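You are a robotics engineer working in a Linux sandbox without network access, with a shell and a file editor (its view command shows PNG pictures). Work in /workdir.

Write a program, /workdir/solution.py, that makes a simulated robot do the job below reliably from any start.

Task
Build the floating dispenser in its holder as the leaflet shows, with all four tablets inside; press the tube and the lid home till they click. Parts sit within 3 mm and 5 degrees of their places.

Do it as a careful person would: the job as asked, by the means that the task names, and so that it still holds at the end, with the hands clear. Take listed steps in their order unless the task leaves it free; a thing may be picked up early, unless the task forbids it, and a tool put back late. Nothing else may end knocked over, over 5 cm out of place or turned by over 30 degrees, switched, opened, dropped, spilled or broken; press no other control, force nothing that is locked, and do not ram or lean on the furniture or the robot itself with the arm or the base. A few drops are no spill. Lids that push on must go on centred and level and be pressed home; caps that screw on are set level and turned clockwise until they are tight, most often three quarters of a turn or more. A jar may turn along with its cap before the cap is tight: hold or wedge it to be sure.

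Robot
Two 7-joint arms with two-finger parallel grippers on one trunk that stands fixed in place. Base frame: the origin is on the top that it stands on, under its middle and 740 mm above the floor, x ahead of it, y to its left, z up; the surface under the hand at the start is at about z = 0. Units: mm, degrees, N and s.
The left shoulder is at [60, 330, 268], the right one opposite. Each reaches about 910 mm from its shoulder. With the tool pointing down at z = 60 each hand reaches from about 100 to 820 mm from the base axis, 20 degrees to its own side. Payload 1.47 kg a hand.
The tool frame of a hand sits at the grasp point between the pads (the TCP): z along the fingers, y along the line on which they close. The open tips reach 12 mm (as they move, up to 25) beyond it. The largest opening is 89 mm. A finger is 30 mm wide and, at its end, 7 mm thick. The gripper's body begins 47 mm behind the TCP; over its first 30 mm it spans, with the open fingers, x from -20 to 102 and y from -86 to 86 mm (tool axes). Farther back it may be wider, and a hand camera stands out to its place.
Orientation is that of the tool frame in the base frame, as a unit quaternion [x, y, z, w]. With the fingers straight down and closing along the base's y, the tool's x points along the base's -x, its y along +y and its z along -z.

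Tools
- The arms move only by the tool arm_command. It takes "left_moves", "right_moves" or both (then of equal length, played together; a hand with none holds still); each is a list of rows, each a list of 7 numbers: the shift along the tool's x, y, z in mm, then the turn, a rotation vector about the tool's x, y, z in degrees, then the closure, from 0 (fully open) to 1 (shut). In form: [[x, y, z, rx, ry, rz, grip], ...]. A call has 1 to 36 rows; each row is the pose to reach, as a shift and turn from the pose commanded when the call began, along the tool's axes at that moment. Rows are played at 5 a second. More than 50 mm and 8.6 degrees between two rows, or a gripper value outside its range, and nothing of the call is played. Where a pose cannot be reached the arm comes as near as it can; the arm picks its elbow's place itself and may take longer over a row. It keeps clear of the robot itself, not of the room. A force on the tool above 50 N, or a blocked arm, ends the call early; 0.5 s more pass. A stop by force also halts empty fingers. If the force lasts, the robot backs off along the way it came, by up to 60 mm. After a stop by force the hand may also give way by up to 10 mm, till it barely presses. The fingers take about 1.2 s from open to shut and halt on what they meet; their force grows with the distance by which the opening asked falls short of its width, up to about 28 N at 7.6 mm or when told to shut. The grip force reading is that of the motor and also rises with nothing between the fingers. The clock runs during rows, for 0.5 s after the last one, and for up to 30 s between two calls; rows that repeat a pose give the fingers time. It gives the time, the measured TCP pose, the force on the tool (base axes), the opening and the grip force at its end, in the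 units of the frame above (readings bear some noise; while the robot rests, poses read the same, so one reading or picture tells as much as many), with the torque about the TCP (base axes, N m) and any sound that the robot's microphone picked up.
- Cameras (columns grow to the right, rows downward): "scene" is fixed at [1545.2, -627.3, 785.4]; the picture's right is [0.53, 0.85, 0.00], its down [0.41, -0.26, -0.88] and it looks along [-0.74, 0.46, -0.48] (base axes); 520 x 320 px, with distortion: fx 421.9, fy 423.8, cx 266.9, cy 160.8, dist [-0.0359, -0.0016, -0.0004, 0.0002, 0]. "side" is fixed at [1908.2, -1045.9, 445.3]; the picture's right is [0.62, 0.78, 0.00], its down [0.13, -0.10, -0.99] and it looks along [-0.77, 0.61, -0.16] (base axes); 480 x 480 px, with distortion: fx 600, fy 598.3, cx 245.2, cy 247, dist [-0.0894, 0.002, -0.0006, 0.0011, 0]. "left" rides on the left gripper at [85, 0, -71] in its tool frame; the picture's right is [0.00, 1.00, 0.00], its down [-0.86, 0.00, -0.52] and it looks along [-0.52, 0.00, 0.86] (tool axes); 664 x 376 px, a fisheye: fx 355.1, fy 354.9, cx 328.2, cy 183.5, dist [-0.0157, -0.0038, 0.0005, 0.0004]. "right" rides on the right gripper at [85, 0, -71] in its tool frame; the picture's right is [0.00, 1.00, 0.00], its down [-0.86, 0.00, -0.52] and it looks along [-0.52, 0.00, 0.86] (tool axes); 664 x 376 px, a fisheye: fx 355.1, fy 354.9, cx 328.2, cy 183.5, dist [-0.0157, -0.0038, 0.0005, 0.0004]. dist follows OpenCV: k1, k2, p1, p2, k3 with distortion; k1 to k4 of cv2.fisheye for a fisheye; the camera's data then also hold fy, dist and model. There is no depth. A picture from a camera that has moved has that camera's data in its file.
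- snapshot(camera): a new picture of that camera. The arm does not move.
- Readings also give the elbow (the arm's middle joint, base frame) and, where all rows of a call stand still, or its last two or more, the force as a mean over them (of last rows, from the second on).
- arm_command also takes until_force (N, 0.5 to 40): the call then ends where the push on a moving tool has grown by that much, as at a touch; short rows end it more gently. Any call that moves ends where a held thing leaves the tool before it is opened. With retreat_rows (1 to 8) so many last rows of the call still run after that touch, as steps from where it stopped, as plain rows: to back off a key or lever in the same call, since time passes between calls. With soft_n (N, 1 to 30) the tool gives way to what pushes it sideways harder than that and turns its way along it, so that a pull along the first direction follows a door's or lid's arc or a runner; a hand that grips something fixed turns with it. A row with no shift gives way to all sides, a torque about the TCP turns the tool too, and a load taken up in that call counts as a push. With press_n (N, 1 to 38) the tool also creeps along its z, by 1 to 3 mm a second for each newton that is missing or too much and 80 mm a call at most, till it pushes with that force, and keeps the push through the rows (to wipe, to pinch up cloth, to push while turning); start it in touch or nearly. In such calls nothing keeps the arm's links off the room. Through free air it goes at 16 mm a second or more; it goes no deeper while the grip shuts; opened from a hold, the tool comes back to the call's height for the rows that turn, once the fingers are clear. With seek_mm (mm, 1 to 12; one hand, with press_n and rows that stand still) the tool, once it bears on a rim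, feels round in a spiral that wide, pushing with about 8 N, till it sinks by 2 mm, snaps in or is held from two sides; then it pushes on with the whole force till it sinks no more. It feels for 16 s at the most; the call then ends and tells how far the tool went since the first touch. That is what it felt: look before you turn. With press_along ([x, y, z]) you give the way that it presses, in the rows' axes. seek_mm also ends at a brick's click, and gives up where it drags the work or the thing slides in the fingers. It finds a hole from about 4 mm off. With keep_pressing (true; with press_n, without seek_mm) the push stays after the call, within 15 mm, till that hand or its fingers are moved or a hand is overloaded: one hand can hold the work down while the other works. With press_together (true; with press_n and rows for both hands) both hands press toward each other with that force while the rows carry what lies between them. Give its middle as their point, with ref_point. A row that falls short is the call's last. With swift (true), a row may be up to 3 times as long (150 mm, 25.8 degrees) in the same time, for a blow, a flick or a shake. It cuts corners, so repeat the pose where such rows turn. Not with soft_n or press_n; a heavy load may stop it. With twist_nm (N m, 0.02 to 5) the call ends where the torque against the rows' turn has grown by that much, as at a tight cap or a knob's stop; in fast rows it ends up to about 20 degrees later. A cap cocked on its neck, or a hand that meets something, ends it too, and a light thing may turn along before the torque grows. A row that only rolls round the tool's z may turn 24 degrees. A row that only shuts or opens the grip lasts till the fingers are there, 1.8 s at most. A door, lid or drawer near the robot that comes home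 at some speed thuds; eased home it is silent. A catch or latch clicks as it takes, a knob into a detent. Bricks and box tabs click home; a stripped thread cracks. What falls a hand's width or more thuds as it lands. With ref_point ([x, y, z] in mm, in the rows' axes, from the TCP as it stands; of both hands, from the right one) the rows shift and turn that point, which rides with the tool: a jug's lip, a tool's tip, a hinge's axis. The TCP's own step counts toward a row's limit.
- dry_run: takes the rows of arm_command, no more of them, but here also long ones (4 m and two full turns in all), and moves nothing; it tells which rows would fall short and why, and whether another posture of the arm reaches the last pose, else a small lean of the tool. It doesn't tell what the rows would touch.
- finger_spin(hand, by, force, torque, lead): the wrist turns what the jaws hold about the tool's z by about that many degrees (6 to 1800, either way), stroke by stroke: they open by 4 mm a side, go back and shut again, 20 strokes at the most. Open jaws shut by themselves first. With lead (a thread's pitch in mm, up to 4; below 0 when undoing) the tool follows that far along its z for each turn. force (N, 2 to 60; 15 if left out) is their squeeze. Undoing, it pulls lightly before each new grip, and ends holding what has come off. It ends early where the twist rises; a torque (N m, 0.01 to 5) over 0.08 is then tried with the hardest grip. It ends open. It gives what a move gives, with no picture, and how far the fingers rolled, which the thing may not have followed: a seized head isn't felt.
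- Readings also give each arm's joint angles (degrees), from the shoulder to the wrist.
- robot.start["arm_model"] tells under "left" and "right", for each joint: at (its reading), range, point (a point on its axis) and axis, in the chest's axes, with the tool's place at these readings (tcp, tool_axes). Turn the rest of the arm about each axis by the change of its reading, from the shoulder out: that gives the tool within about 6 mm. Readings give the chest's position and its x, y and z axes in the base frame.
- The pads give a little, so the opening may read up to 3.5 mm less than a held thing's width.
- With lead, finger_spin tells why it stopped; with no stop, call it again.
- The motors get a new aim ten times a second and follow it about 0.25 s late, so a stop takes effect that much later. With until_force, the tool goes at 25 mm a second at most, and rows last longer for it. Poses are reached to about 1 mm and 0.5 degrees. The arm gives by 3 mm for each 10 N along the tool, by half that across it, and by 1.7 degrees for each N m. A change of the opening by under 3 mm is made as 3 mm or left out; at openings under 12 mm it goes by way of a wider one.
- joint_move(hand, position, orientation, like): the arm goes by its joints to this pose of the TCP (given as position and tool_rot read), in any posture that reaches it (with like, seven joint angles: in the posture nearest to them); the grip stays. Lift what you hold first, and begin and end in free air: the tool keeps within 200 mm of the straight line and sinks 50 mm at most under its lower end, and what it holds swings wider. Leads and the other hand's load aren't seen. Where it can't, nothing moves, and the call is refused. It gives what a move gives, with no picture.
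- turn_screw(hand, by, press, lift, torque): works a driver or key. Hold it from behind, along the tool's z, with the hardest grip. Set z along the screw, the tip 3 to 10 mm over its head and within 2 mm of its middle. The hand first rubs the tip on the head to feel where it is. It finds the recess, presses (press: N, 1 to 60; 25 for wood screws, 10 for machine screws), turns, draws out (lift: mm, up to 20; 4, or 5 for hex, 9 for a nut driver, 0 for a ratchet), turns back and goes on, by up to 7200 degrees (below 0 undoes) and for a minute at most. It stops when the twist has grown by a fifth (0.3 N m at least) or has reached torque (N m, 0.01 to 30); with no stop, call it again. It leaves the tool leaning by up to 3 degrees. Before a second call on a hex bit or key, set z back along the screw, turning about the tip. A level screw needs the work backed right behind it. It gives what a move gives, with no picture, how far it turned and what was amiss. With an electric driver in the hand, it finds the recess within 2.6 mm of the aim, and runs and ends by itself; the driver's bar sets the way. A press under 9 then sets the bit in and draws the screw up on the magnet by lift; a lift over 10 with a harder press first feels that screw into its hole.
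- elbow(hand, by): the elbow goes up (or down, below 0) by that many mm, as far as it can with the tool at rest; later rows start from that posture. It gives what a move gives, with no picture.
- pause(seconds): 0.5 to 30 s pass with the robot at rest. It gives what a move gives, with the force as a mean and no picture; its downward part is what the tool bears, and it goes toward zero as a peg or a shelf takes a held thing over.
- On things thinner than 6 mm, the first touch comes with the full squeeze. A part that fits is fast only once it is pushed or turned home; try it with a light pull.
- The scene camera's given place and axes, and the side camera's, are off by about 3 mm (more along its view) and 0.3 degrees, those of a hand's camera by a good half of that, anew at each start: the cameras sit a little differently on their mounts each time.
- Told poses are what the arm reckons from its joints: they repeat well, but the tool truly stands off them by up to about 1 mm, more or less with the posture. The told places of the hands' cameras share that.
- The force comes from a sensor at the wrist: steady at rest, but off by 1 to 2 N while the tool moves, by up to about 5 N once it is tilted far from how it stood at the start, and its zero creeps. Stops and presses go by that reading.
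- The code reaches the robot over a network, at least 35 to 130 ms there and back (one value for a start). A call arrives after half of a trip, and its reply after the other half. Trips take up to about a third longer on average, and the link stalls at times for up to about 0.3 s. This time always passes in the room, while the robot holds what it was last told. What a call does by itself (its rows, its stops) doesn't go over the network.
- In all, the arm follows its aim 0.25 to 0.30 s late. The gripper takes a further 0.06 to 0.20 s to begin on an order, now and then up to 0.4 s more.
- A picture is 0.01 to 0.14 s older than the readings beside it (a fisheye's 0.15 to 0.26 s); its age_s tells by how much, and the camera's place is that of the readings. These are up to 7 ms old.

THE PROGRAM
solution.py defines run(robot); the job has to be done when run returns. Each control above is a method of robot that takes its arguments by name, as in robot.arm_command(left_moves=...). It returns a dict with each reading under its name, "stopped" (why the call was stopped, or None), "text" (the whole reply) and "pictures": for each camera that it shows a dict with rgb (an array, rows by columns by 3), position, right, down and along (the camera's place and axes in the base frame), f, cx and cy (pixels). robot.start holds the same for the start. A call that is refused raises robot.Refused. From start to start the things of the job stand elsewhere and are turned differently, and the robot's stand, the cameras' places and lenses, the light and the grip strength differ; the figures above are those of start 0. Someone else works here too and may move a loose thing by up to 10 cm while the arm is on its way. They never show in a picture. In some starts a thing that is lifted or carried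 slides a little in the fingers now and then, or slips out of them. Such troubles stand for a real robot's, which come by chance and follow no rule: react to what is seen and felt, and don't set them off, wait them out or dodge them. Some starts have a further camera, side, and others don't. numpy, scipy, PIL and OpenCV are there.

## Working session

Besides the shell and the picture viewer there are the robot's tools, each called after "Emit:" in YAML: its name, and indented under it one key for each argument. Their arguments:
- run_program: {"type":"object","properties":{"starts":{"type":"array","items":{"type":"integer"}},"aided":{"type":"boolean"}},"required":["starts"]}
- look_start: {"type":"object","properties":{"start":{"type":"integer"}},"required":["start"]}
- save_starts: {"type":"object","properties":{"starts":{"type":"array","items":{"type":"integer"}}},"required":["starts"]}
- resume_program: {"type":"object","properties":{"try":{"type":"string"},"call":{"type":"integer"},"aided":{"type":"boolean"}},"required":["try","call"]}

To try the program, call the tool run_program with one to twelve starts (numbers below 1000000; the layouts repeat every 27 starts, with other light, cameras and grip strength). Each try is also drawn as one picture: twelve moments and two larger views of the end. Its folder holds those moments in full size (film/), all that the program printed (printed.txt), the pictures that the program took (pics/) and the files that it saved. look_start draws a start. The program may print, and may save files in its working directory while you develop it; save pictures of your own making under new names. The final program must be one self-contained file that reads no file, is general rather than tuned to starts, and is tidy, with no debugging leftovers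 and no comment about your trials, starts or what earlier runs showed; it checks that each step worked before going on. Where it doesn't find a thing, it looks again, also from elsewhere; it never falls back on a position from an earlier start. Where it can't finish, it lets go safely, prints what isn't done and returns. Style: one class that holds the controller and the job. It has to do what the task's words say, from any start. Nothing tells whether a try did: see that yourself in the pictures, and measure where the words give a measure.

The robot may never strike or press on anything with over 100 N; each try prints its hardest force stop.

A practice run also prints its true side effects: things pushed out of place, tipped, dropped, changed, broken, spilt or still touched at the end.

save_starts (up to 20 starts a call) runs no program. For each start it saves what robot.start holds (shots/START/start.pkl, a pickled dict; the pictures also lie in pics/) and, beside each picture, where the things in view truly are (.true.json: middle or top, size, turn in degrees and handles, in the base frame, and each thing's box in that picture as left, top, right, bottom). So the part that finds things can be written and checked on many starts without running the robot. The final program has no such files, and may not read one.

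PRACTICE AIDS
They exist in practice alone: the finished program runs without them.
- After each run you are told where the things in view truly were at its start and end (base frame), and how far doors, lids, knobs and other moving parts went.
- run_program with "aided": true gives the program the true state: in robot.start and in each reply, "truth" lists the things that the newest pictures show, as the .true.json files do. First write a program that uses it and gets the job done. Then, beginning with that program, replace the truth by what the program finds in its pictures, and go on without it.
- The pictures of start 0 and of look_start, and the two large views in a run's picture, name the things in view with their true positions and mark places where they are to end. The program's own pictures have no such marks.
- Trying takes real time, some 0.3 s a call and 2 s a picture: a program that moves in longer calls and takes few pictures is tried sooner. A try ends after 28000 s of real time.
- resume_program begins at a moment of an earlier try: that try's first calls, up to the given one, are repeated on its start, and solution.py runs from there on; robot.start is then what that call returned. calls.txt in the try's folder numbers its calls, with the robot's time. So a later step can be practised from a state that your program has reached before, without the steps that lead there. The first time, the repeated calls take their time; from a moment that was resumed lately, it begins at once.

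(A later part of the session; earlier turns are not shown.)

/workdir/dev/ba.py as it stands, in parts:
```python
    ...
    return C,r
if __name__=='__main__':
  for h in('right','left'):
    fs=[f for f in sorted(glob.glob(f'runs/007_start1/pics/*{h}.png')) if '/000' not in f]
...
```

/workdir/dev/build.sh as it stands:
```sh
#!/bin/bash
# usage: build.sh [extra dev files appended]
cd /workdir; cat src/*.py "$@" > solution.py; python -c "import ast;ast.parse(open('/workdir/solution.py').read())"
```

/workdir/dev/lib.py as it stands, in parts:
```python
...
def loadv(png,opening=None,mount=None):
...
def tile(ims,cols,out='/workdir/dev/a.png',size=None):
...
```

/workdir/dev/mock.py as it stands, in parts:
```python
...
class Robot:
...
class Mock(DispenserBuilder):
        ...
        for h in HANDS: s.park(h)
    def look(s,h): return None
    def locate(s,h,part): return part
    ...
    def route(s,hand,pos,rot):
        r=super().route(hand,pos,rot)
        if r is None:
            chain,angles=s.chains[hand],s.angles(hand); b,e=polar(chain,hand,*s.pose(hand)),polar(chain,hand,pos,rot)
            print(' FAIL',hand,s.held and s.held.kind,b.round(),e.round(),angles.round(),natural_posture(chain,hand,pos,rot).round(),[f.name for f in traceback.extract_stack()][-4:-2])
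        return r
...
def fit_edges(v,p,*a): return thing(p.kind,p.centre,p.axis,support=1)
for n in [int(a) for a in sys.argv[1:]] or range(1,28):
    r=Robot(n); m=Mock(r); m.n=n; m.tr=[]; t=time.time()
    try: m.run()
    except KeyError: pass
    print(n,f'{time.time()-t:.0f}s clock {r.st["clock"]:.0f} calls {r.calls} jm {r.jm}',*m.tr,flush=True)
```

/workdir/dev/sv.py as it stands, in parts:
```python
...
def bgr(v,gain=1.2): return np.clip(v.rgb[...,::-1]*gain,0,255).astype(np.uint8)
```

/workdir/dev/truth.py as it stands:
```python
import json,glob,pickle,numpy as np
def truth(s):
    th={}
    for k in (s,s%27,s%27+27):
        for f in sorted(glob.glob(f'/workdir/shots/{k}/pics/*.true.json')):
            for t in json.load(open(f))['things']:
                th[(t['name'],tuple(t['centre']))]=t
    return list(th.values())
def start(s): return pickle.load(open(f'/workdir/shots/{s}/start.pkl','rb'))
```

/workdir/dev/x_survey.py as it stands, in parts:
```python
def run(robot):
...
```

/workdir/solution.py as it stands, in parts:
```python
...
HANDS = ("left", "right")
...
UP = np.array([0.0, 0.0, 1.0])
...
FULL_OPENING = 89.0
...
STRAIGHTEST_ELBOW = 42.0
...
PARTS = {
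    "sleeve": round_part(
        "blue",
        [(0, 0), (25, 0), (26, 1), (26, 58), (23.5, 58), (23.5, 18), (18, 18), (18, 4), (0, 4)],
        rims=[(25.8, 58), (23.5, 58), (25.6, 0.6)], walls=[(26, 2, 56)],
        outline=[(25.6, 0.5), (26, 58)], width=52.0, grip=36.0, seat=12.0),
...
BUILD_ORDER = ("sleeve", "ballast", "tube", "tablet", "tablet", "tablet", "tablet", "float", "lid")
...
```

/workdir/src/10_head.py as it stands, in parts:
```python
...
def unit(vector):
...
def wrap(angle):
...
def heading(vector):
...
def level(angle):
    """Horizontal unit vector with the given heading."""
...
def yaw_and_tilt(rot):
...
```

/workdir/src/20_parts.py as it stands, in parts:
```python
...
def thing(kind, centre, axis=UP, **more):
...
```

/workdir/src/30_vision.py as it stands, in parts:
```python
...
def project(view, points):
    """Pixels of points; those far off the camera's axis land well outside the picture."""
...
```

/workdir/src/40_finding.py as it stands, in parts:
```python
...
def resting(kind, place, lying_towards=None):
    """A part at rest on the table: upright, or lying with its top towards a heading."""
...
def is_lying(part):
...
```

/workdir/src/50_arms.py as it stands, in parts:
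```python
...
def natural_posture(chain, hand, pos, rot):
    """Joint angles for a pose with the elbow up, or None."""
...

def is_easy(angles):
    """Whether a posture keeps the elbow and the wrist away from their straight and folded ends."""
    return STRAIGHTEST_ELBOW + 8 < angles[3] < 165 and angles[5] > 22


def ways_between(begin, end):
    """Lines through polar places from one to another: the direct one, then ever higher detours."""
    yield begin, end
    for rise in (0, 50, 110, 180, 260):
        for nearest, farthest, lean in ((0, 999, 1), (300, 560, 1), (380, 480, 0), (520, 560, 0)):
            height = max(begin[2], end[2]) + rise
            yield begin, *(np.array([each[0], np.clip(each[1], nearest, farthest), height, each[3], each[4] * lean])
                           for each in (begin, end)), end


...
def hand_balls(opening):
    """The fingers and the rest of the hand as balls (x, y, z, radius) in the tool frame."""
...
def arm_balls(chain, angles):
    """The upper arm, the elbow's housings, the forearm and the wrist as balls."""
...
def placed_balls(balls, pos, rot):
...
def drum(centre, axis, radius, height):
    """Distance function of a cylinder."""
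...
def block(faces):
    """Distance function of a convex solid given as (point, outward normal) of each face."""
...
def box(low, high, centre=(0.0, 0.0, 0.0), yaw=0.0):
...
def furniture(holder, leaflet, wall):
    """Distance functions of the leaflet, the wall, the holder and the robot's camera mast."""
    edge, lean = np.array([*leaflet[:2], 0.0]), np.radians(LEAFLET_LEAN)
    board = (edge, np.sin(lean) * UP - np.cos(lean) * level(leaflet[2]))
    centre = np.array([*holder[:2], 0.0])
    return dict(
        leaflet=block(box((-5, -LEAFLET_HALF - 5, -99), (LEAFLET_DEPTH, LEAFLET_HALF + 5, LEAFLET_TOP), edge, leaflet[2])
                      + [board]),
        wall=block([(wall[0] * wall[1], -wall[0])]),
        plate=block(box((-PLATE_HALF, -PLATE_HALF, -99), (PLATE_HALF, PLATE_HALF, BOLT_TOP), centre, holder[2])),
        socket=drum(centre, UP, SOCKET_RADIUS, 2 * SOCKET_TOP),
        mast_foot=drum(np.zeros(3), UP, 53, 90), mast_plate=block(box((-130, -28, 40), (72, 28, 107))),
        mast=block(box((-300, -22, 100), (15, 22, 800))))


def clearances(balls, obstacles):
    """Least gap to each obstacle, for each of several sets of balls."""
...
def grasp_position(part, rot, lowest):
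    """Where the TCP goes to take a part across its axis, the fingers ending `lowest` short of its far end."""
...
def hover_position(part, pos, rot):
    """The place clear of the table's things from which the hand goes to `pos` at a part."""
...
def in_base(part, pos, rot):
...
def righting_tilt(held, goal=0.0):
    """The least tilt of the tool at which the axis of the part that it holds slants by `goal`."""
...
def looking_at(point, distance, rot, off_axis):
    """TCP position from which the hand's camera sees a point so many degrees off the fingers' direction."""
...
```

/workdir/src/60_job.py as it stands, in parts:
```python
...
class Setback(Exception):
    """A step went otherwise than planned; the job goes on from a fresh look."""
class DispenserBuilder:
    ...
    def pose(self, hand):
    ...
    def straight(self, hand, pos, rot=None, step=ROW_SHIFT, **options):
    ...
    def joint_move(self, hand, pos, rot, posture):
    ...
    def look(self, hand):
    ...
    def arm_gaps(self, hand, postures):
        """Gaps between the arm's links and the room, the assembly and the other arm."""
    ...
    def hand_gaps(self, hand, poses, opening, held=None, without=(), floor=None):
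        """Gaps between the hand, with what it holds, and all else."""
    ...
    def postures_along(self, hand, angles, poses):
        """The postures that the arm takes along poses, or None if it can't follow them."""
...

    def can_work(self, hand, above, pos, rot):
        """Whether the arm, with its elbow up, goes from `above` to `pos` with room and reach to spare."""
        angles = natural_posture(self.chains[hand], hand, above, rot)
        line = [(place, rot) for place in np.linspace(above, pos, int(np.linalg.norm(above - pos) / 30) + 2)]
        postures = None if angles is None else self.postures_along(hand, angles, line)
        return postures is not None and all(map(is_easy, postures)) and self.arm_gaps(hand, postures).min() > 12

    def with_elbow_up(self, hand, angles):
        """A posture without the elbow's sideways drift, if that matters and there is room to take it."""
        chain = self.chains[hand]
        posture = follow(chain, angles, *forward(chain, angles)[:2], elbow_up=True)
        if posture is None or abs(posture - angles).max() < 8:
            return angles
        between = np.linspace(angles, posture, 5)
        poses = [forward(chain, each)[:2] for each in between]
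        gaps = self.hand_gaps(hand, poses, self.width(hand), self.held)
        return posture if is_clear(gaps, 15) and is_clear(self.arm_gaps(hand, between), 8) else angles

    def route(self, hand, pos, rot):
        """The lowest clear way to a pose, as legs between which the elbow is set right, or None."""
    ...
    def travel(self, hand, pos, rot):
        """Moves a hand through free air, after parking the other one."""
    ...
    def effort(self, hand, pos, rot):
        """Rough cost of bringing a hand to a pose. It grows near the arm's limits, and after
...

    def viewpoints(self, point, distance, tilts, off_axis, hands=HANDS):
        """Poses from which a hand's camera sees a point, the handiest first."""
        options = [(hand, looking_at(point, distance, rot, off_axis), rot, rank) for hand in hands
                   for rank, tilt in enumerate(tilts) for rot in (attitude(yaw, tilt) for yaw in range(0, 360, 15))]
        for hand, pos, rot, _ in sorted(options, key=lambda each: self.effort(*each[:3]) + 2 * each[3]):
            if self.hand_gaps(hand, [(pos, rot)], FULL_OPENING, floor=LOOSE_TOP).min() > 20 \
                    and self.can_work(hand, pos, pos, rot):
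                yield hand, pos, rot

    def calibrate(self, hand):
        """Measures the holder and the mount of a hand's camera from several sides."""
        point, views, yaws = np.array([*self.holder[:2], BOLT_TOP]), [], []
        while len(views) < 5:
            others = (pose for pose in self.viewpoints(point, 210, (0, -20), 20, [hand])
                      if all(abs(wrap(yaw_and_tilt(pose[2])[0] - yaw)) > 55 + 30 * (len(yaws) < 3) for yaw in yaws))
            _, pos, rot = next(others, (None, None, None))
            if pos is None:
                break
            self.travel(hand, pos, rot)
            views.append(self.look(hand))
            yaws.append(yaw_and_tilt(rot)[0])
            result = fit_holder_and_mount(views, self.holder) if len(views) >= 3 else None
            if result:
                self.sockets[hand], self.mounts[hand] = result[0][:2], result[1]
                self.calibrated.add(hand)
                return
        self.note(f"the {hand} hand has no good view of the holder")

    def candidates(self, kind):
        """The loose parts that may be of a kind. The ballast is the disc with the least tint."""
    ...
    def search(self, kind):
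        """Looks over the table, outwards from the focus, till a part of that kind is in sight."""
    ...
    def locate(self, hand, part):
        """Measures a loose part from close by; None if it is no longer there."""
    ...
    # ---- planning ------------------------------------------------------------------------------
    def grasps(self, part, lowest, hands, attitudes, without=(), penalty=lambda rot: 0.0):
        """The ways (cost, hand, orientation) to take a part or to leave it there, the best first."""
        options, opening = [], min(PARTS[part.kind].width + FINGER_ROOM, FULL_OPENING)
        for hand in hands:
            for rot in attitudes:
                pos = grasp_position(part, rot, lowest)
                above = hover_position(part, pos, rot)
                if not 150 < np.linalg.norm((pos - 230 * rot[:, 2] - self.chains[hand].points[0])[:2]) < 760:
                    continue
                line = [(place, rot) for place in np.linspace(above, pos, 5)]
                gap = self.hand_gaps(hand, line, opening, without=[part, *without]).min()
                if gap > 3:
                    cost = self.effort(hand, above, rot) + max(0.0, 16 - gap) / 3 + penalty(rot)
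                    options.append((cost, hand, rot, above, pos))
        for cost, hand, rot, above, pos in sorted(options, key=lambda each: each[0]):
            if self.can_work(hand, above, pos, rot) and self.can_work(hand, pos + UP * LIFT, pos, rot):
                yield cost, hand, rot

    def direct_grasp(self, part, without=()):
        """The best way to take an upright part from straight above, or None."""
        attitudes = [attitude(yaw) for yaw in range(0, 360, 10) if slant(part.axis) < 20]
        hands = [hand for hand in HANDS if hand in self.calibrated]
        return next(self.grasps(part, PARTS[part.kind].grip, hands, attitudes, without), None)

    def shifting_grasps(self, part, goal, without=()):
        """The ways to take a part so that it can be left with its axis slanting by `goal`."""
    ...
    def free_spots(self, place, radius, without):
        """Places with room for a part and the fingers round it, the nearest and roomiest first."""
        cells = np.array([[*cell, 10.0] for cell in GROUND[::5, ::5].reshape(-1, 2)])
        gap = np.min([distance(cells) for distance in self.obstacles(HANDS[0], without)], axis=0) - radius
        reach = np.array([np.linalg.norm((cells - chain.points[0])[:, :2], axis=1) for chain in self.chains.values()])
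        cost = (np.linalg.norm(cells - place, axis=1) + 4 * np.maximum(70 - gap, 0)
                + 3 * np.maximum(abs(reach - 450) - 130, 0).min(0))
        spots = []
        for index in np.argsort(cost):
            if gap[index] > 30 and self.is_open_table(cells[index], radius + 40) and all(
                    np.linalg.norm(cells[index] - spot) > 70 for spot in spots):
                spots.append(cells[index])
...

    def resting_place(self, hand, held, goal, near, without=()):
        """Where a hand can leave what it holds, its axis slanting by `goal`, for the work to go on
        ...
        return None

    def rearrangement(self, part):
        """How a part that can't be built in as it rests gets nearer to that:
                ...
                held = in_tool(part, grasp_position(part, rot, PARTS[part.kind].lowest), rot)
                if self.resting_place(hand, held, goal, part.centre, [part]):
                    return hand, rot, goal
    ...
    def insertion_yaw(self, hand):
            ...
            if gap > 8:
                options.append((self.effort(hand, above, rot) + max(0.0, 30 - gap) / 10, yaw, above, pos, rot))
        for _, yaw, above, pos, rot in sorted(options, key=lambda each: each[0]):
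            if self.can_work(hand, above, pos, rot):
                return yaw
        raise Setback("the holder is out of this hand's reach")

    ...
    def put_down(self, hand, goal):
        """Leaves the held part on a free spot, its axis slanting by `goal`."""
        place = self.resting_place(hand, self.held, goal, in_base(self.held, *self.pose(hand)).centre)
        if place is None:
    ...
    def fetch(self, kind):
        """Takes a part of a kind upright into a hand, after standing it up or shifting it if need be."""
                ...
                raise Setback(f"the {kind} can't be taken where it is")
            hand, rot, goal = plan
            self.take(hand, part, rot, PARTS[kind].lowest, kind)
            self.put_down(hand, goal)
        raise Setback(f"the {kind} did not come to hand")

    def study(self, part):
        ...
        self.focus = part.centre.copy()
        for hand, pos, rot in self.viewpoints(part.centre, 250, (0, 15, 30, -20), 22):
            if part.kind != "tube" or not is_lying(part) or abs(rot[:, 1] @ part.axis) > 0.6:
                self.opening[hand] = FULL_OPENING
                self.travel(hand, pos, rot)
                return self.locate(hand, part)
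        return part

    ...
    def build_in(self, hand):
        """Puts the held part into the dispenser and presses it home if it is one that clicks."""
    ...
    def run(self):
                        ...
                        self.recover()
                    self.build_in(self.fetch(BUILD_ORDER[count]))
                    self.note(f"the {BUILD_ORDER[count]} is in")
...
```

```bash
cd /workdir; python - <<'E'
p='src/60_job.py'; s=open(p).read()
a=s.index('    def can_work'); b=s.index('    def with_elbow_up')
s=s[:a]+'''    def spare(self, hand, pos, rot, *ends):
        """The least room (mm) and joint range (degrees) that the arm, with its elbow up, has to spare
        on its way from a pose to some places; below zero if it can't go there."""
        postures = [natural_posture(self.chains[hand], hand, pos, rot)]
        for end in ends if postures[0] is not None else ():
            line = np.linspace(pos, end, int(np.linalg.norm(end - pos) / 30) + 2)[1:]
            postures += self.postures_along(hand, postures[0], [(place, rot) for place in line]) or [None]
        if any(each is None for each in postures):
            return -1.0
        elbow, wrist = np.array(postures)[:, [3, 5]].T
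        return min(elbow.min() - STRAIGHTEST_ELBOW - 3, 171 - elbow.max(), wrist.min() - 12,
                   self.arm_gaps(hand, postures).min() - 9)

    def workable(self, options, now=True):
        """Sorts options (cost, hand, pos, rot, ends, ...) and leaves those that the arm can do, the
        easy ones first. With `now`, there has to be a way from where it is to the first of `ends`."""
        tight = []
        for option in sorted(options, key=lambda each: each[0]):
            spare = self.spare(*option[1:4], *option[4])
            if 0 <= spare < 8:
                tight.append(option)
            elif spare >= 8 and (not now or self.route(option[1], option[4][0], option[3]) is not None):
                yield option
        yield from (each for each in tight if not now or self.route(each[1], each[4][0], each[3]) is not None)

'''+s[b:]
a=s.index('    def viewpoints'); b=s.index('    def calibrate')
s=s[:a]+'''    def viewpoints(self, point, distance, tilts, off_axis, hands=HANDS, yaws=range(0, 360, 15)):
        """Poses from which a hand's camera sees a point, the handiest first."""
        options = []
        for hand in hands:
            for rank, rot in ((rank, attitude(yaw, tilt)) for rank, tilt in enumerate(tilts) for yaw in yaws):
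                pos = looking_at(point, distance, rot, off_axis)
                if self.hand_gaps(hand, [(pos, rot)], FULL_OPENING, floor=LOOSE_TOP).min() > 20:
                    options.append((self.effort(hand, pos, rot) + 2 * rank, hand, pos, rot, [pos]))
        return (option[1:4] for option in self.workable(options))

'''+s[b:]
s=s.replace('''            others = (pose for pose in self.viewpoints(point, 210, (0, -20), 20, [hand])
                      if all(abs(wrap(yaw_and_tilt(pose[2])[0] - yaw)) > 55 + 30 * (len(yaws) < 3) for yaw in yaws))
            _, pos, rot = next(others, (None, None, None))
''','''            others = [yaw for yaw in range(0, 360, 15)
                      if all(abs(wrap(yaw - each)) > 55 + 30 * (len(yaws) < 3) for each in yaws)]
            _, pos, rot = next(self.viewpoints(point, 210, (0, -20), 20, [hand], others), (None, None, None))
''')
a=s.index('    def grasps('); b=s.index('    def direct_grasp')
s=s[:a]+'''    def grasps(self, part, lowest, hands, attitudes, without=(), penalty=lambda rot: 0.0):
        """The ways (cost, hand, orientation) to take a part, the best first. For a part that is
        only thought to be there, `without` names the real one."""
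        options, opening = [], min(PARTS[part.kind].width + FINGER_ROOM, FULL_OPENING)
        for hand in hands:
            for rot in attitudes:
                pos = grasp_position(part, rot, lowest)
                above = hover_position(part, pos, rot)
                if not 150 < np.linalg.norm((pos - 230 * rot[:, 2] - self.chains[hand].points[0])[:2]) < 760:
                    continue
                line = [(place, rot) for place in np.linspace(above, pos, 5)]
                gap = self.hand_gaps(hand, line, opening, without=[part, *without]).min()
                if gap > 3:
                    cost = self.effort(hand, above, rot) + max(0.0, 16 - gap) / 3 + penalty(rot)
                    options.append((cost, hand, pos, rot, [above, pos + UP * LIFT]))
        return ((cost, hand, rot) for cost, hand, _, rot, _ in self.workable(options, now=not without))

'''+s[b:]
a=s.index('    def resting_place'); b=s.index('    def rearrangement')
s=s[:a]+'''    def resting_place(self, hand, held, goal, part):
        """Where a hand can leave a part that it holds, or will hold, as `held`, the axis slanting by
        `goal`, for the work to go on from there: (the part's middle, the tool's yaw), or None."""
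        shape, tilt, lying = PARTS[held.kind], righting_tilt(held, goal), 45 < goal < 135
        radius = max(shape.radius, shape.height / 2 * lying)
        opening = min(shape.width + FINGER_ROOM, FULL_OPENING)
        for spot in islice(self.free_spots(part.centre, radius, [part]), 14):
            options = []
            for yaw in range(0, 360, 20):
                rot = attitude(yaw, tilt)
                axis = rot @ held.axis
                left = thing(held.kind, resting(held.kind, spot, heading(axis) if lying else None).centre, axis)
                pos = left.centre - rot @ held.centre
                ends = [pos + UP * LIFT, hover_position(left, pos, rot)]
                line = [(place, rot) for end in ends for place in np.linspace(end, pos, 4)]
                gap = self.hand_gaps(hand, line, opening, without=[part]).min()
                if gap > 4:
                    options.append((self.effort(hand, ends[0], rot) + max(0.0, 25 - gap) / 4, hand, pos, rot, ends, left, yaw))
            for *_, left, yaw in islice(self.workable(options, now=held is self.held), 5 if lying else 1):
                if goal > 135 or (next(self.shifting_grasps(left, 0.0, [part]), None) if lying
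                                  else self.direct_grasp(left, [part])):
                    return left.centre, yaw
        return None

'''+s[b:]
s=s.replace("if self.resting_place(hand, held, goal, part.centre, [part]):","if self.resting_place(hand, held, goal, part):")
s=s.replace("goal, in_base(self.held, *self.pose(hand)).centre)","goal, in_base(self.held, *self.pose(hand)))")
s=s.replace('''max(0.0, 30 - gap) / 10, yaw, above, pos, rot))
        for _, yaw, above, pos, rot in sorted(options, key=lambda each: each[0]):
            if self.can_work(hand, above, pos, rot):
                return yaw
''','''max(0.0, 30 - gap) / 10, hand, pos, rot, [above], yaw))
        for *_, yaw in self.workable(options):
            return yaw
''')
s=s.replace('''        for hand, pos, rot in self.viewpoints(part.centre, 250, (0, 15, 30, -20), 22):
            if part.kind != "tube" or not is_lying(part) or abs(rot[:, 1] @ part.axis) > 0.6:
                self.opening[hand] = FULL_OPENING
                self.travel(hand, pos, rot)
                return self.locate(hand, part)
''','''        across = [yaw for yaw in range(0, 360, 15) if abs(level(yaw) @ part.axis) < 0.8]
        for hand, pos, rot in self.viewpoints(part.centre, 250, (0, 15, 30, -20), 22, yaws=across):
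            self.opening[hand] = FULL_OPENING
            self.travel(hand, pos, rot)
            return self.locate(hand, part)
''')
open(p,'w').write(s)
p='src/50_arms.py'; s=open(p).read()
a=s.index('def is_easy'); b=s.index('def ways_between')
s=s[:a]+s[b:]
open(p,'w').write(s)
p='dev/mock.py'; s=open(p).read()
s=s.replace("except KeyError: pass","except AssertionError as e: print('ASSERT',e,[(p.kind,p.centre.round()) for p in m.gone])")
s=s.replace("    def look(s,h)","    def rearrangement(s,part):\n        s.gone=[part]; return super().rearrangement(part)\n    def look(s,h)")
s=s.replace("        if r is None:\n","        if r is None and traceback.extract_stack()[-2].name=='travel':\n")
open(p,'w').write(s)
E
cat > dev/mockall.sh <<'E'
cd /workdir; (python dev/mock.py $(seq 1 13) > /tmp/m1.txt 2>&1 &  python dev/mock.py $(seq 14 27) > /tmp/m2.txt 2>&1; wait); cat /tmp/m1.txt /tmp/m2.txt | grep -v '^Done' | cut -c1-230
E
bash dev/mockall.sh
```

```text
1 8s clock 363 calls 193 jm 28 sleR balL tubL-40 tubL tabL tabL tabL tabL+14 tabL floL lidL+14 lidL
 329.2 s  setback: the lid can't be taken where it is
ASSERT lid [('lid', array([124., -17.,   8.]))]
2 7s clock 330 calls 170 jm 32 sleR balR tubL-40 tubL tabL tabL tabL tabR floL
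  93.6 s  setback: the tube can't be taken where it is
ASSERT tube [('tube', array([123., 121.,  27.]))]
3 1s clock 95 calls 45 jm 10 sleR balR
4 14s clock 467 calls 233 jm 47 sleR+14 sleR balR-28 balL tubL+30 tubL tabL tabL tabL tabR floL lidL+14 lidR
5 4s clock 324 calls 173 jm 26 sleR balR tubR-20 tubR tabR tabR tabR tabR floL lidL
6 7s clock 364 calls 190 jm 35 sleR balR tubR+20 tubR tabR tabR tabR tabR+42 tabR floR lidL
7 6s clock 356 calls 190 jm 29 sleR balR tubR+20 tubR tabR tabR tabL tabR+14 tabR floR lidL
8 6s clock 328 calls 178 jm 25 sleR balR tubR+10 tubR tabR tabR tabR tabR floL+28 floL lidL
9 10s clock 437 calls 224 jm 35 sleR balR tubL+10 tubL tabL tabR tabL+14 tabL tabR+28 tabR floR lidL-28 lidL
10 14s clock 452 calls 232 jm 39 sleR balR+28 balR tubL-30 tubL tabL tabL tabL-42 tabL tabR+28 tabR floR lidR-42 lidR
11 8s clock 362 calls 193 jm 34 sleR balR tubR-40 tubR tabR tabR tabR tabL floL lidL+14 lidL
 414.0 s  setback: the lid did not come to hand
 515.8 s  setback: the lid did not come to hand
 624.2 s  setback: the lid did not come to hand
 733.2 s  setback: the lid did not come to hand
 830.6 s  setback: the lid did not come to hand
12 327s clock 866 calls 468 jm 36 sleR balR tubL+30 tubL tabL tabL tabL tabL floR lidR+28 lidR+28 lidR+28 lidR+28 lidR+28 lidR+28 lidR+28 lidR+28 lidR+28 lidR+28 lidR+28 lidR+28 lidR+28 lidR+28 lidR+28 lidR+28 lidR+28 lidR+28 lidR
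13 14s clock 422 calls 223 jm 32 sleR+14 sleR balR tubR-30 tubR tabR tabR tabL tabL floL+42 floR lidL-56 lidL
14 12s clock 390 calls 201 jm 35 sleR+28 sleL balL tubL+20 tubR tabR tabR tabR tabR-42 tabR floR lidR
15 10s clock 391 calls 203 jm 32 sleR balR+28 balL tubL tubL tabL tabL tabR tabL floL lidL+28 lidL
16 6s clock 386 calls 201 jm 28 sleL balL-28 balL tubL-20 tubL+20 tubL tabL tabL tabL tabL floR lidR
17 4s clock 322 calls 174 jm 27 sleR balR tubL-40 tubL tabL tabL tabL tabR floR lidR
18 10s clock 406 calls 209 jm 34 sleR balL+14 balL tubL-50 tubL tabL tabL tabR tabL floR lidR+14 lidR
19 4s clock 312 calls 167 jm 24 sleR balR tubR-50 tubR tabR tabR tabR tabR floR lidL
20 5s clock 348 calls 179 jm 29 sleL balR tubL+30 tubL tabL tabL tabL tabR floR lidR
21 6s clock 344 calls 179 jm 31 sleR balR tubR+30 tubL tabL tabL tabL tabR floL lidL
22 5s clock 332 calls 173 jm 31 sleR balL tubL tubL tabL tabL tabL tabR floR lidR
23 8s clock 360 calls 187 jm 29 sleR+14 sleR balR tubL+40 tubL tabL tabL tabL tabR floL lidL
24 19s clock 363 calls 191 jm 34 sleR balR tubR-20 tubR tabR tabR tabR tabR floR lidR+28 lidL
25 12s clock 410 calls 213 jm 41 sleR balR tubR tubR tabR tabR tabR tabL+14 tabL floL lidR-42 lidR
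 205.6 s  setback: the tube did not come to hand
 304.6 s  setback: the tube did not come to hand
 401.6 s  setback: the tube did not come to hand
 500.6 s  setback: the tube did not come to hand
 600.4 s  setback: the tube did not come to hand
 702.6 s  setback: the tube did not come to hand
 809.0 s  setback: the tube did not come to hand
 909.0 s  setback: the tube did not come to hand
1006.6 s  setback: the tube did not come to hand
Stopped: the tube did not come to hand. Not done: tube, tablet, tablet, tablet, tablet, float, lid.
26 72s clock 1007 calls 530 jm 26 sleR balR tubL+20 tubL+30 tubL+30 tubL+30 tubL+30 tubL+30 tubL+30 tubL+30 tubL+30 tubL+30 tubL+30 tubL+30 tubL+30 tubL+30 tubL+30 tubL+30 tubL+30 tubL+30 tubL+30 tubL+30 tubL+30 tubL+30 tubL+30 tu
27 9s clock 360 calls 191 jm 25 sleR balR tubR-30 tubR tabR tabL tabL tabL+28 tabR floR lidR
```

```bash
cd /workdir; python - <<'E'
p='dev/mock.py'; s=open(p).read()
s=s.replace("for n in [int(a)","if __name__=='__main__':\n  for n in [int(a)")
open(p,'w').write(s)
E
cat > dev/d1.py <<'E'
__name__='x'; exec(open('/workdir/dev/mock.py').read())
class Stop(Exception): pass
def upto(n,count):
    r=Robot(n); m=Mock(r); m.n=n; m.tr=[]
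    def take(*a):
        if len(m.tr)>=count: raise Stop
        Mock.take(m,*a)
    m.take=take
    try: m.run()
    except (Stop,AssertionError): pass
    return m
def why(m,part,atts,lowest):
    for hand in HANDS:
        names=list(m.furniture)+[p.kind for p in m.loose+m.built if p is not part]+['shL','shR','other','floor']; an=list(m.furniture)+[p.kind for p in m.built]+['floor','other']
        for y,t in atts:
            rot=attitude(y,t); pos=grasp_position(part,rot,lowest); above=hover_position(part,pos,rot)
            g=m.hand_gaps(hand,[(x,rot) for x in np.linspace(above,pos,5)],PARTS[part.kind].width+24,without=[part]).min(1)
            if g.min()<-10: continue
            q=natural_posture(m.chains[hand],hand,pos,rot); a=None if q is None else m.arm_gaps(hand,[q])[:,0]
            print(hand[0],round(y),t,names[g.argmin()],round(g.min()),None if q is None else (q.round().astype(int).tolist(),an[a.argmin()],round(a.min()),round(m.spare(hand,pos,rot,above,pos+UP*LIFT)),m.route(hand,above,rot) is not None))
E
cat > /tmp/d.py <<'E'
exec(open('/workdir/dev/d1.py').read())
m=upto(3,9); p=m.gone[0]; m.loose.append(p)
why(m,p,[(y,t) for y in(87,-93) for t in range(-40,50,20)],76)
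m=upto(12,10); p=m.candidates('lid')[0]; print(p.centre,m.holder,m.pose('right')[0],m.active,m.sockets)
why(m,p,[(y,0) for y in range(0,360,60)],5)
E
python /tmp/d.py
```

```text
  93.6 s  setback: the tube can't be taken where it is
l 87 -20 shL 1 None
l 87 0 mast_plate 18 None
l 87 20 mast_plate -10 ([79, -3, 0, 156, -6, 47, -9], 'mast', 4, -7, False)
l -93 -20 mast_plate -10 None
l -93 0 shL 21 None
r 87 0 mast_plate 18 None
r 87 20 mast_plate -10 ([90, 10, 0, 151, 50, -1, 133], 'mast', -32, -1, False)
r -93 -20 mast_plate -10 ([90, 10, 0, 151, 50, -1, -47], 'mast', -32, -1, False)
r -93 0 shL 21 ([82, 20, 0, 125, 0, 35, -5], 'mast', -1, -13, False)
[ 150.  -125.     8.5] [ 325. -150.    0.] [185.34 -89.66 161.58] right {'right': array([ 325., -150.])}
l 0 0 mast_plate 40 ([79, 19, 0, 130, 0, 31, -101], 'mast', 12, 0, False)
l 60 0 float 34 ([79, 19, 0, 130, 0, 31, -41], 'mast', 12, 0, False)
l 120 0 float 38 ([79, 19, 0, 130, 0, 31, 19], 'mast', 12, 0, False)
l 180 0 float 2 ([79, 19, 0, 130, 0, 31, 79], 'mast', 12, 0, False)
l 240 0 float 34 ([79, 19, 0, 130, 0, 31, 139], 'mast', 12, 0, False)
l 300 0 mast_plate 10 ([79, 19, 0, 130, 0, 31, -161], 'mast', 12, 0, False)
r 0 0 mast_plate 40 None
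r 60 0 float 34 None
r 120 0 float 38 None
r 180 0 float 2 None
r 240 0 float 34 None
r 300 0 mast_plate 10 None
```

```bash
cd /workdir; cat > dev/x_dry.py <<'E'


def run(robot):
    m=DispenserBuilder(robot); h='left'; ch=m.chains[h]
    p,R=np.array([400,-330,400.]),attitude(0); m.straight('right',p,R)
    F=furniture([900,0,0],[2000,0,0],(np.array([1.,0,0]),3000)); F=[F[k] for k in('mast_foot','mast_plate','mast')]
    first=True
    for yaw,tilt,y,z in ((87,10,121,36),(87,20,121,36),(180,0,60,30),(180,0,0,30),(180,0,-60,30),(90,0,0,30),(0,0,0,30),(180,0,-125,30),(180,0,0,250),(180,0,-125,250),(180,0,-200,100)):
        R=attitude(yaw,tilt); p=np.array([300.,y,z+200]); m.joint_move(h,p,R,natural_posture(ch,h,p,R))
        pos,rot=m.pose(h); xs=np.arange(250,-10,-10.); P=[np.array([x,y,z]) for x in xs]
        r=robot.dry_run(left_moves=[[*((q-pos)@rot).tolist(),0,0,0,0.2] for q in P])
        if first: print(r.keys()); first=False
        print(yaw,tilt,y,z,r['text'][:330])
        out=[]
        for q in P[5:20:2]:
            a=natural_posture(ch,h,q,R)
            out.append((int(q[0]),None if a is None else int(clearances([arm_balls(ch,a)],F).min()),int(clearances([placed_balls(np.vstack(hand_balls(71)),q,R)],F).min())))
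        print('    ',*out)
E
bash dev/build.sh dev/x_dry.py
```

```text
(no output)
```

Emit:
run_program:
  starts: [3]

```text
start 3: the program ran to its end; ended at 27 s after 23 calls; force stops 0; side effects: none; picture: runs/015_start3/film.png
truly, at the start (base frame, mm): flow sleeve middle [472.0, 223.0, 29.0], turned 35.0 degrees; ballast weight middle [285.0, 162.0, 7.0], turned 87.0 degrees; biofilm tablet middle [364.0, -236.0, 8.0], turned 130.0 degrees; biofilm tablet middle [415.0, -86.0, 8.0], turned 86.0 degrees; biofilm tablet middle [220.0, 83.0, 8.0], turned 19.0 degrees; biofilm tablet middle [482.0, 57.0, 8.0], turned 33.0 degrees; float middle [324.0, 354.0, 19.0], turned -8.0 degrees; tablet tube middle [123.0, 121.0, 27.0], turned -93.0 degrees; dispenser lid middle [125.0, -90.0, 9.0], turned -142.0 degrees; leaflet middle [645.0, -134.0, 133.0], turned -90.0 degrees
truly, at the end (base frame, mm): flow sleeve middle [472.0, 223.0, 29.0], turned 35.0 degrees; ballast weight middle [285.0, 162.0, 7.0], turned 87.0 degrees; biofilm tablet middle [364.0, -236.0, 8.0], turned 130.0 degrees; biofilm tablet middle [415.0, -86.0, 8.0], turned 86.0 degrees; biofilm tablet middle [220.0, 83.0, 8.0], turned 19.0 degrees; biofilm tablet middle [482.0, 57.0, 8.0], turned 33.0 degrees; float middle [324.0, 354.0, 19.0], turned -8.0 degrees; tablet tube middle [123.0, 121.0, 27.0], turned -93.0 degrees; dispenser lid middle [125.0, -90.0, 9.0], turned -142.0 degrees; leaflet middle [645.0, -134.0, 133.0], turned -90.0 degrees
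0.0 degrees; no clear posture reaches the last pose from here)
     (200, 55, 76) (180, 51, 56) (160, 33, 40) (140, 17, 20) (120, 2, 5) (100, -1, -10) (80, 0, -27) (60, -9, -27)
180 0 -60 30 left hand would fall short: row 20, 21, 22, 23, 24, 25, 26 (row 20: the arm would meet the robot's body; short by 7.0 mm and 0.0 degrees; no clear posture reaches the last pose from here)
     (200, 38, 76) (180, 39, 56) (160, 33, 40) (140, 17, 20) (120, 3, 5) (100, -12, -10) (80, -28, -27) (60, -44, -31)
90 0 0 30 left hand would fall short: row 15, 16, 17, 18, 19, 20, 21, 22, 23, 24, 25, 26 (row 15: the arm would meet the robot's body; short by 8.0 mm and 0.0 degrees; no clear posture reaches the last pose from here)
     (200, 55, 50) (180, 51, 30) (160, 33, 10) (140, 17, -9) (120, 2, -29) (100, -1, -47) (80, 0, -47) (60, -9, -47)
0 0 0 30 left hand would fall short: row 14, 15, 16, 17, 18, 19, 20, 21, 22, 23, 24, 25, 26 (row 14: the arm would meet the robot's body; short by 5.0 mm and 0.0 degrees; no clear posture reaches the last pose from here)
     (200, 55, 23) (180, 51, 3) (160, 32, -17) (140, 17, -30) (120, 2, -30) (100, -1, -30) (80, 0, -30) (60, -10, -30)
180 0 -125 30 every row is in reach
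     (200, 31, 76) (180, 27, 56) (160, 17, 49) (140, 6, 34) (120, -3, 28) (100, -11, 19) (80, -21, 19) (60, -24, 19)
180 0 0 250 left hand would fall short: row 25, 26 (row 25: the arm would meet the robot's body; short by 5.0 mm and 0.0 degrees; no clear posture reaches the last pose from here; it does with the tool turned by [-11.0, 11.0, 0.0] degrees about the base axes)
     (200, 68, 124) (180, 51, 113) (160, 34, 93) (140, 18, 73) (120, 2, 53) (100, -1, 33) (80, 0, 13) (60, -9, -7)
180 0 -125 250 left hand would fall short: row 25, 26 (row 25: the arm would meet the other arm; short by 11.0 mm and 0.0 degrees; no clear posture reaches the last pose from here; it does with the tool turned by [-11.0, -11.0, 0.0] degrees about the base axes)
     (200, 43, 124) (180, 40, 113) (160, 29, 93) (140, 17, 73) (120, 5, 53) (100, -11, 47) (80, -21, 40) (60, -23, 25)
180 0 -200 100 left hand would fall short: row 15, 16, 17, 18, 19, 20, 21, 22, 23, 24, 25, 26 (row 15: the arm would meet the robot's body; short by 6.0 mm and 0.0 degrees; no clear posture reaches the last pose from here; it does with the tool turned by [0.0, -30.0, 0.0] degrees about the base axes)
     (200, 17, 108) (180, 9, 94) (160, 7, 94) (140, 6, 94) (120, -4, 94) (100, -14, 94) (80, -24, 94) (60, -35, 94)
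```

```bash
cd /workdir; head -8 runs/015_start3/printed.txt | cut -c1-300; cat > /tmp/d.py <<'E'
exec(open('/workdir/dev/sv.py').read())
ims=[]
for s,c in ((3,'side'),(3,'scene'),(0,'side'),(2,'scene'),(4,'scene'),(22,'scene')):
    f=f'/workdir/shots/{s}/pics/000_{c}.png'
    if not os.path.exists(f): continue
    v=loadv(f); sc=4; im=cv2.resize(bgr(v,1.6),None,fx=sc,fy=sc,interpolation=cv2.INTER_CUBIC)
    for z in range(0,700,100):
        for x in(0,-100,70):
            u=((project(v,np.array([x,0,z]))+.5)*sc).astype(int); cv2.circle(im,tuple(map(int,u)),3,(0,0,255) if x==0 else (0,255,255),-1)
    u=((project(v,np.array([0,0,250]))+.5)*sc).astype(int); im=cv2.copyMakeBorder(im,400,400,400,400,0)[u[1]+50:u[1]+750,u[0]+200:u[0]+600]; ims.append(im); print(s,c,v.pos)
tile(ims[:4],4)
E
python /tmp/d.py
```

```text
dict_keys(['stopped', 'text', 'left hand would fall short', 'pictures'])
87 10 121 36 left hand would fall short: row 22, 23, 24, 25, 26 (row 22: the arm would meet the robot's body; short by 11.0 mm and 0.0 degrees; no clear posture reaches the last pose from here; it does with the tool turned by [-15.0, 1.0, 0.0] degrees about the base axes)
     (200, 66, 64) (180, 51, 44) (160, 31, 38) (140, 21, 22) (120, 21, 7) (100, 21, -12) (80, 17, -22) (60, 17, -23)
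87 20 121 36 left hand would fall short: row 22, 23, 24, 25, 26 (row 22: the arm would meet the robot's body; short by 12.0 mm and 0.0 degrees; no clear posture reaches the last pose from here; it does with the tool turned by [-22.0, -19.0, -7.0] degrees about the base axes)
     (200, 70, 52) (180, 50, 43) (160, 30, 26) (140, 14, 17) (120, 14, 3) (100, 14, -12) (80, 7, -32) (60, -7, -35)
180 0 60 30 left hand would fall short: row 20, 21, 22, 23, 24, 25, 26 (row 20: the arm would meet the robot's body; short by 9.0 mm and 0.0 degrees; no clear posture reaches the last pose from here)
     (200, 64, 76) (180, 47, 56) (160, 33, 40) (140, 17, 20) (120, 17, 5) (100, 17, -10) (80, 10, -27) (60, -9, -32)
180 0 0 30 left hand would fall short: row 20, 21, 22, 23, 24, 25, 26 (row 20: the arm would meet the robot's body; short by 11.0 mm and 0.0 degrees; no clear posture reaches the last pose from here)
3 side [602.  901.2 439. ]
3 scene [-177.2  506.6  886.5]
0 side [ 1908.2 -1045.9   445.3]
2 scene [ 312.9 -649.5  649.1]
4 scene [-189.  -182.3  867.4]
22 scene [-262.   336.5  716. ]
```

View /workdir/dev/a.png

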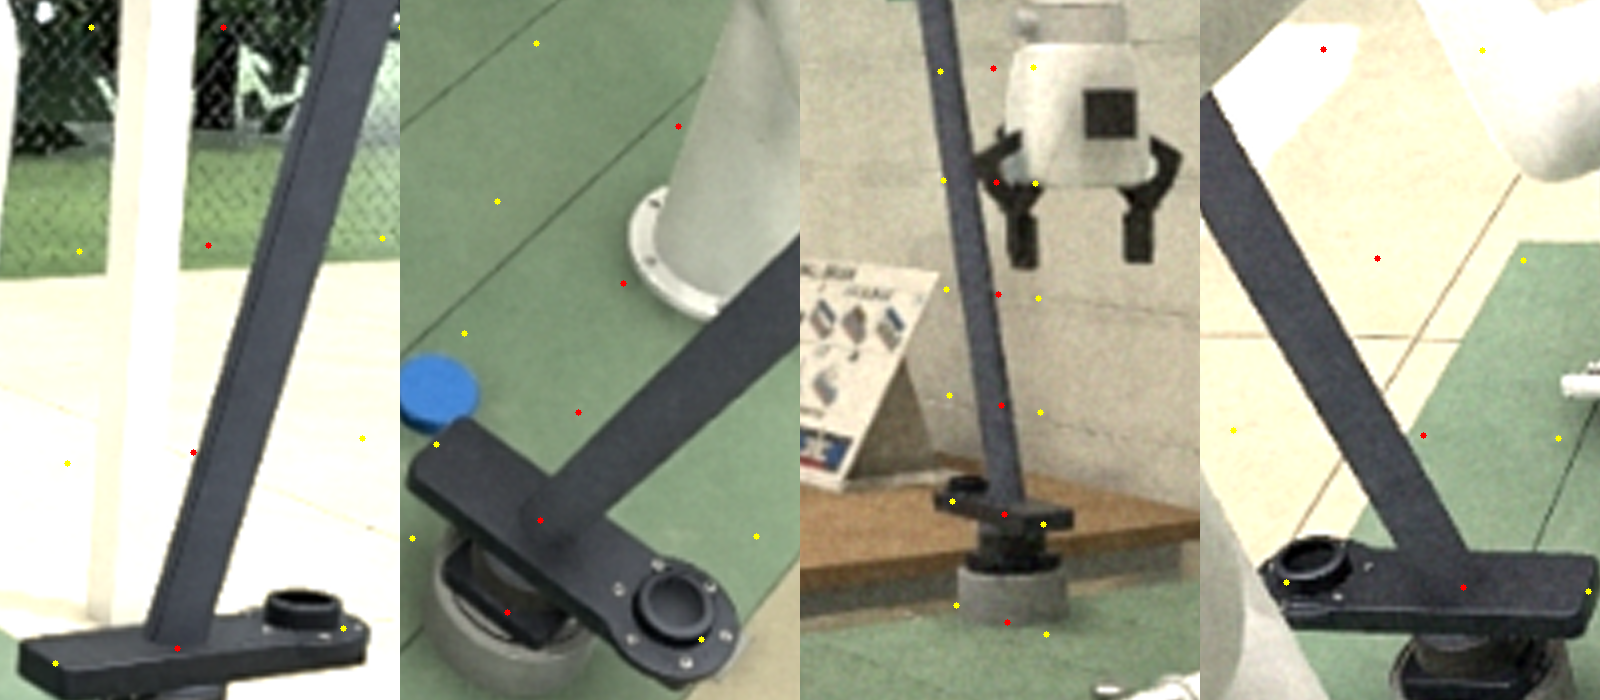

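```bash
cd /workdir; python - <<'E'
p='src/50_arms.py'; s=open(p).read()
s=s.replace('''mast_plate=block(box((-130, -28, 40), (72, 28, 107))),
        mast=block(box((-300, -22, 100), (15, 22, 800))))''','''mast_plate=block(box((-130, -28, 75), (79, 28, 107))),
        mast=drum(np.array([-85.0, 0.0, 400.0]), unit(np.array([-85.0, 0.0, 294.0])), 24, 720))''')
open(p,'w').write(s)
p='src/60_job.py'; s=open(p).read()
s=s.replace('''        easy ones first. With `now`, there has to be a way from where it is to the first of `ends`."""''','''        easy ones first. With `now`, there has to be a way from where it is to the first of `ends`;
        without, only easy ones count."""''')
s=s.replace('''        yield from (each for each in tight if not now or self.route(each[1], each[4][0], each[3]) is not None)''','''        yield from (each for each in tight if now and self.route(each[1], each[4][0], each[3]) is not None)''')
s=s.replace('''                + 3 * np.maximum(abs(reach - 450) - 130, 0).min(0))''','''                + 3 * np.maximum(abs(reach - 450) - 130, 0).min(0) + 4 * np.maximum(240 - cells[:, 0], 0)
                + 4 * np.maximum(200 - np.linalg.norm(cells[:, :2] - self.holder[:2], axis=1), 0))''')
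s=s.replace('''            hand, rot, goal = plan
            self.take(hand, part, rot, PARTS[kind].lowest, kind)
            self.put_down(hand, goal)
        raise Setback(f"the {kind} did not come to hand")
''','''            self.shift(part, kind, *plan)
        raise Setback(f"the {kind} did not come to hand")

    def shift(self, part, kind, hand, rot, goal):
        self.take(hand, part, rot, PARTS[kind].lowest, kind)
        self.put_down(hand, goal)

    def clear_way_for_lid(self):
        """Shifts the lid if the float, once it is on, would leave the hand no room to take it."""
        self.search("lid")
        lid = self.candidates("lid")[0]
        self.built.append(thing("float", [*self.holder[:2], PARTS["float"].seat + PARTS["float"].height / 2]))
        has_room = self.direct_grasp(lid, [lid])
        self.built.pop()
        plan = None if has_room or np.linalg.norm(lid.centre[:2] - self.holder[:2]) > 220 else self.rearrangement(lid)
        if plan:
            self.shift(lid, "lid", *plan)
''')
s=s.replace('''                    self.build_in(self.fetch(BUILD_ORDER[count]))''','''                    if BUILD_ORDER[count] == "float" and self.setbacks < 3:
                        self.clear_way_for_lid()
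                    self.build_in(self.fetch(BUILD_ORDER[count]))''')
open(p,'w').write(s)
E
bash dev/mockall.sh
```

```text
1 8s clock 374 calls 197 jm 32 sleR balL tubL-40 tubL tabL tabL tabL tabL+14 tabL lidL floL lidR
2 6s clock 389 calls 199 jm 34 sleR balR tubL-40 tubL tabL tabL tabL tabR lidR+14 floL lidR
 102.8 s  setback: there is no room to put the tube down
 103.8 s  setback: there is no room to put the tube down
 104.8 s  setback: there is no room to put the tube down
 105.8 s  setback: there is no room to put the tube down
 106.8 s  setback: there is no room to put the tube down
 107.8 s  setback: there is no room to put the tube down
 108.8 s  setback: there is no room to put the tube down
 109.8 s  setback: there is no room to put the tube down
 110.8 s  setback: there is no room to put the tube down
Stopped: there is no room to put the tube down. Not done: tube, tablet, tablet, tablet, tablet, float, lid.
3 81s clock 111 calls 57 jm 10 sleR balR tubR
4 9s clock 392 calls 209 jm 31 sleR+14 sleR balR+14 balR tubR+20 tubR tabR tabR tabR tabL lidL+14 floL lidL
5 4s clock 324 calls 173 jm 26 sleR balR tubR-20 tubR tabR tabR tabR tabR floL lidL
6 6s clock 359 calls 188 jm 33 sleR balR tubR+20 tubR tabR tabR tabR tabR+42 tabR floR lidL
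7 5s clock 356 calls 190 jm 29 sleR balR tubR+20 tubR tabR tabR tabL tabR+14 tabR floR lidL
8 7s clock 375 calls 194 jm 34 sleR balR tubR+10 tubL tabL tabL tabL tabR floR+28 floL lidL
9 9s clock 437 calls 222 jm 34 sleR balR tubL+10 tubL tabL tabR tabL+14 tabL tabR+28 tabR lidL-28 floR lidR
10 7s clock 400 calls 206 jm 36 sleR balR tubL-30 tubL tabL tabL tabL tabR+28 tabR lidR-42 floR lidR
11 4s clock 337 calls 181 jm 34 sleR balR tubR-40 tubR tabR tabR tabR tabL floL lidL
12 18s clock 366 calls 192 jm 32 sleR balR tubL+30 tubL tabL tabL tabL tabL floR lidR+28 lidR
13 21s clock 412 calls 214 jm 39 sleR balR tubR-30 tubR tabR tabR tabL tabL floL+42 floR lidL+14 lidL
14 6s clock 363 calls 186 jm 28 sleL balL tubL+20 tubL tabL tabL tabL tabR-42 tabR floR lidR
15 5s clock 367 calls 189 jm 31 sleR balL tubL tubL tabL tabL tabR tabL floL lidL+14 lidL
16 5s clock 385 calls 199 jm 27 sleL balL-28 balL tubL-20 tubL+20 tubL tabL tabL tabL tabL floR lidR
17 4s clock 316 calls 171 jm 25 sleR balR tubL-40 tubR tabR tabR tabR tabR floR lidR
18 6s clock 377 calls 194 jm 33 sleR balL tubL-50 tubL tabL tabL tabR tabL lidL-28 floR lidR
19 4s clock 312 calls 167 jm 24 sleR balR tubR-50 tubR tabR tabR tabR tabR floR lidL
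20 4s clock 348 calls 179 jm 29 sleL balR tubL+30 tubL tabL tabL tabL tabR floR lidR
21 5s clock 350 calls 183 jm 30 sleR balR tubR+30 tubL tabL tabL tabL tabR floL lidL
22 4s clock 327 calls 172 jm 30 sleR balL tubL-20 tubL tabL tabL tabL tabR floR lidR
23 6s clock 367 calls 188 jm 30 sleR+14 sleR balR tubL+40 tubL tabL tabL tabL tabR floL lidL
24 16s clock 343 calls 184 jm 31 sleR balR tubR-20 tubR tabR tabR tabR tabR floR lidR+28 lidR
25 36s clock 410 calls 212 jm 40 sleR balR tubR tubR tabR tabR tabR tabL+14 tabL floL lidR-42 lidR
26 37s clock 395 calls 203 jm 32 sleR balR tubL+20 tubL-50 tubL tabL tabL tabL tabR+28 tabR floL lidL
27 8s clock 357 calls 190 jm 26 sleR balR tubR-30 tubR tabR tabL tabL tabL+28 tabR floR lidR
```

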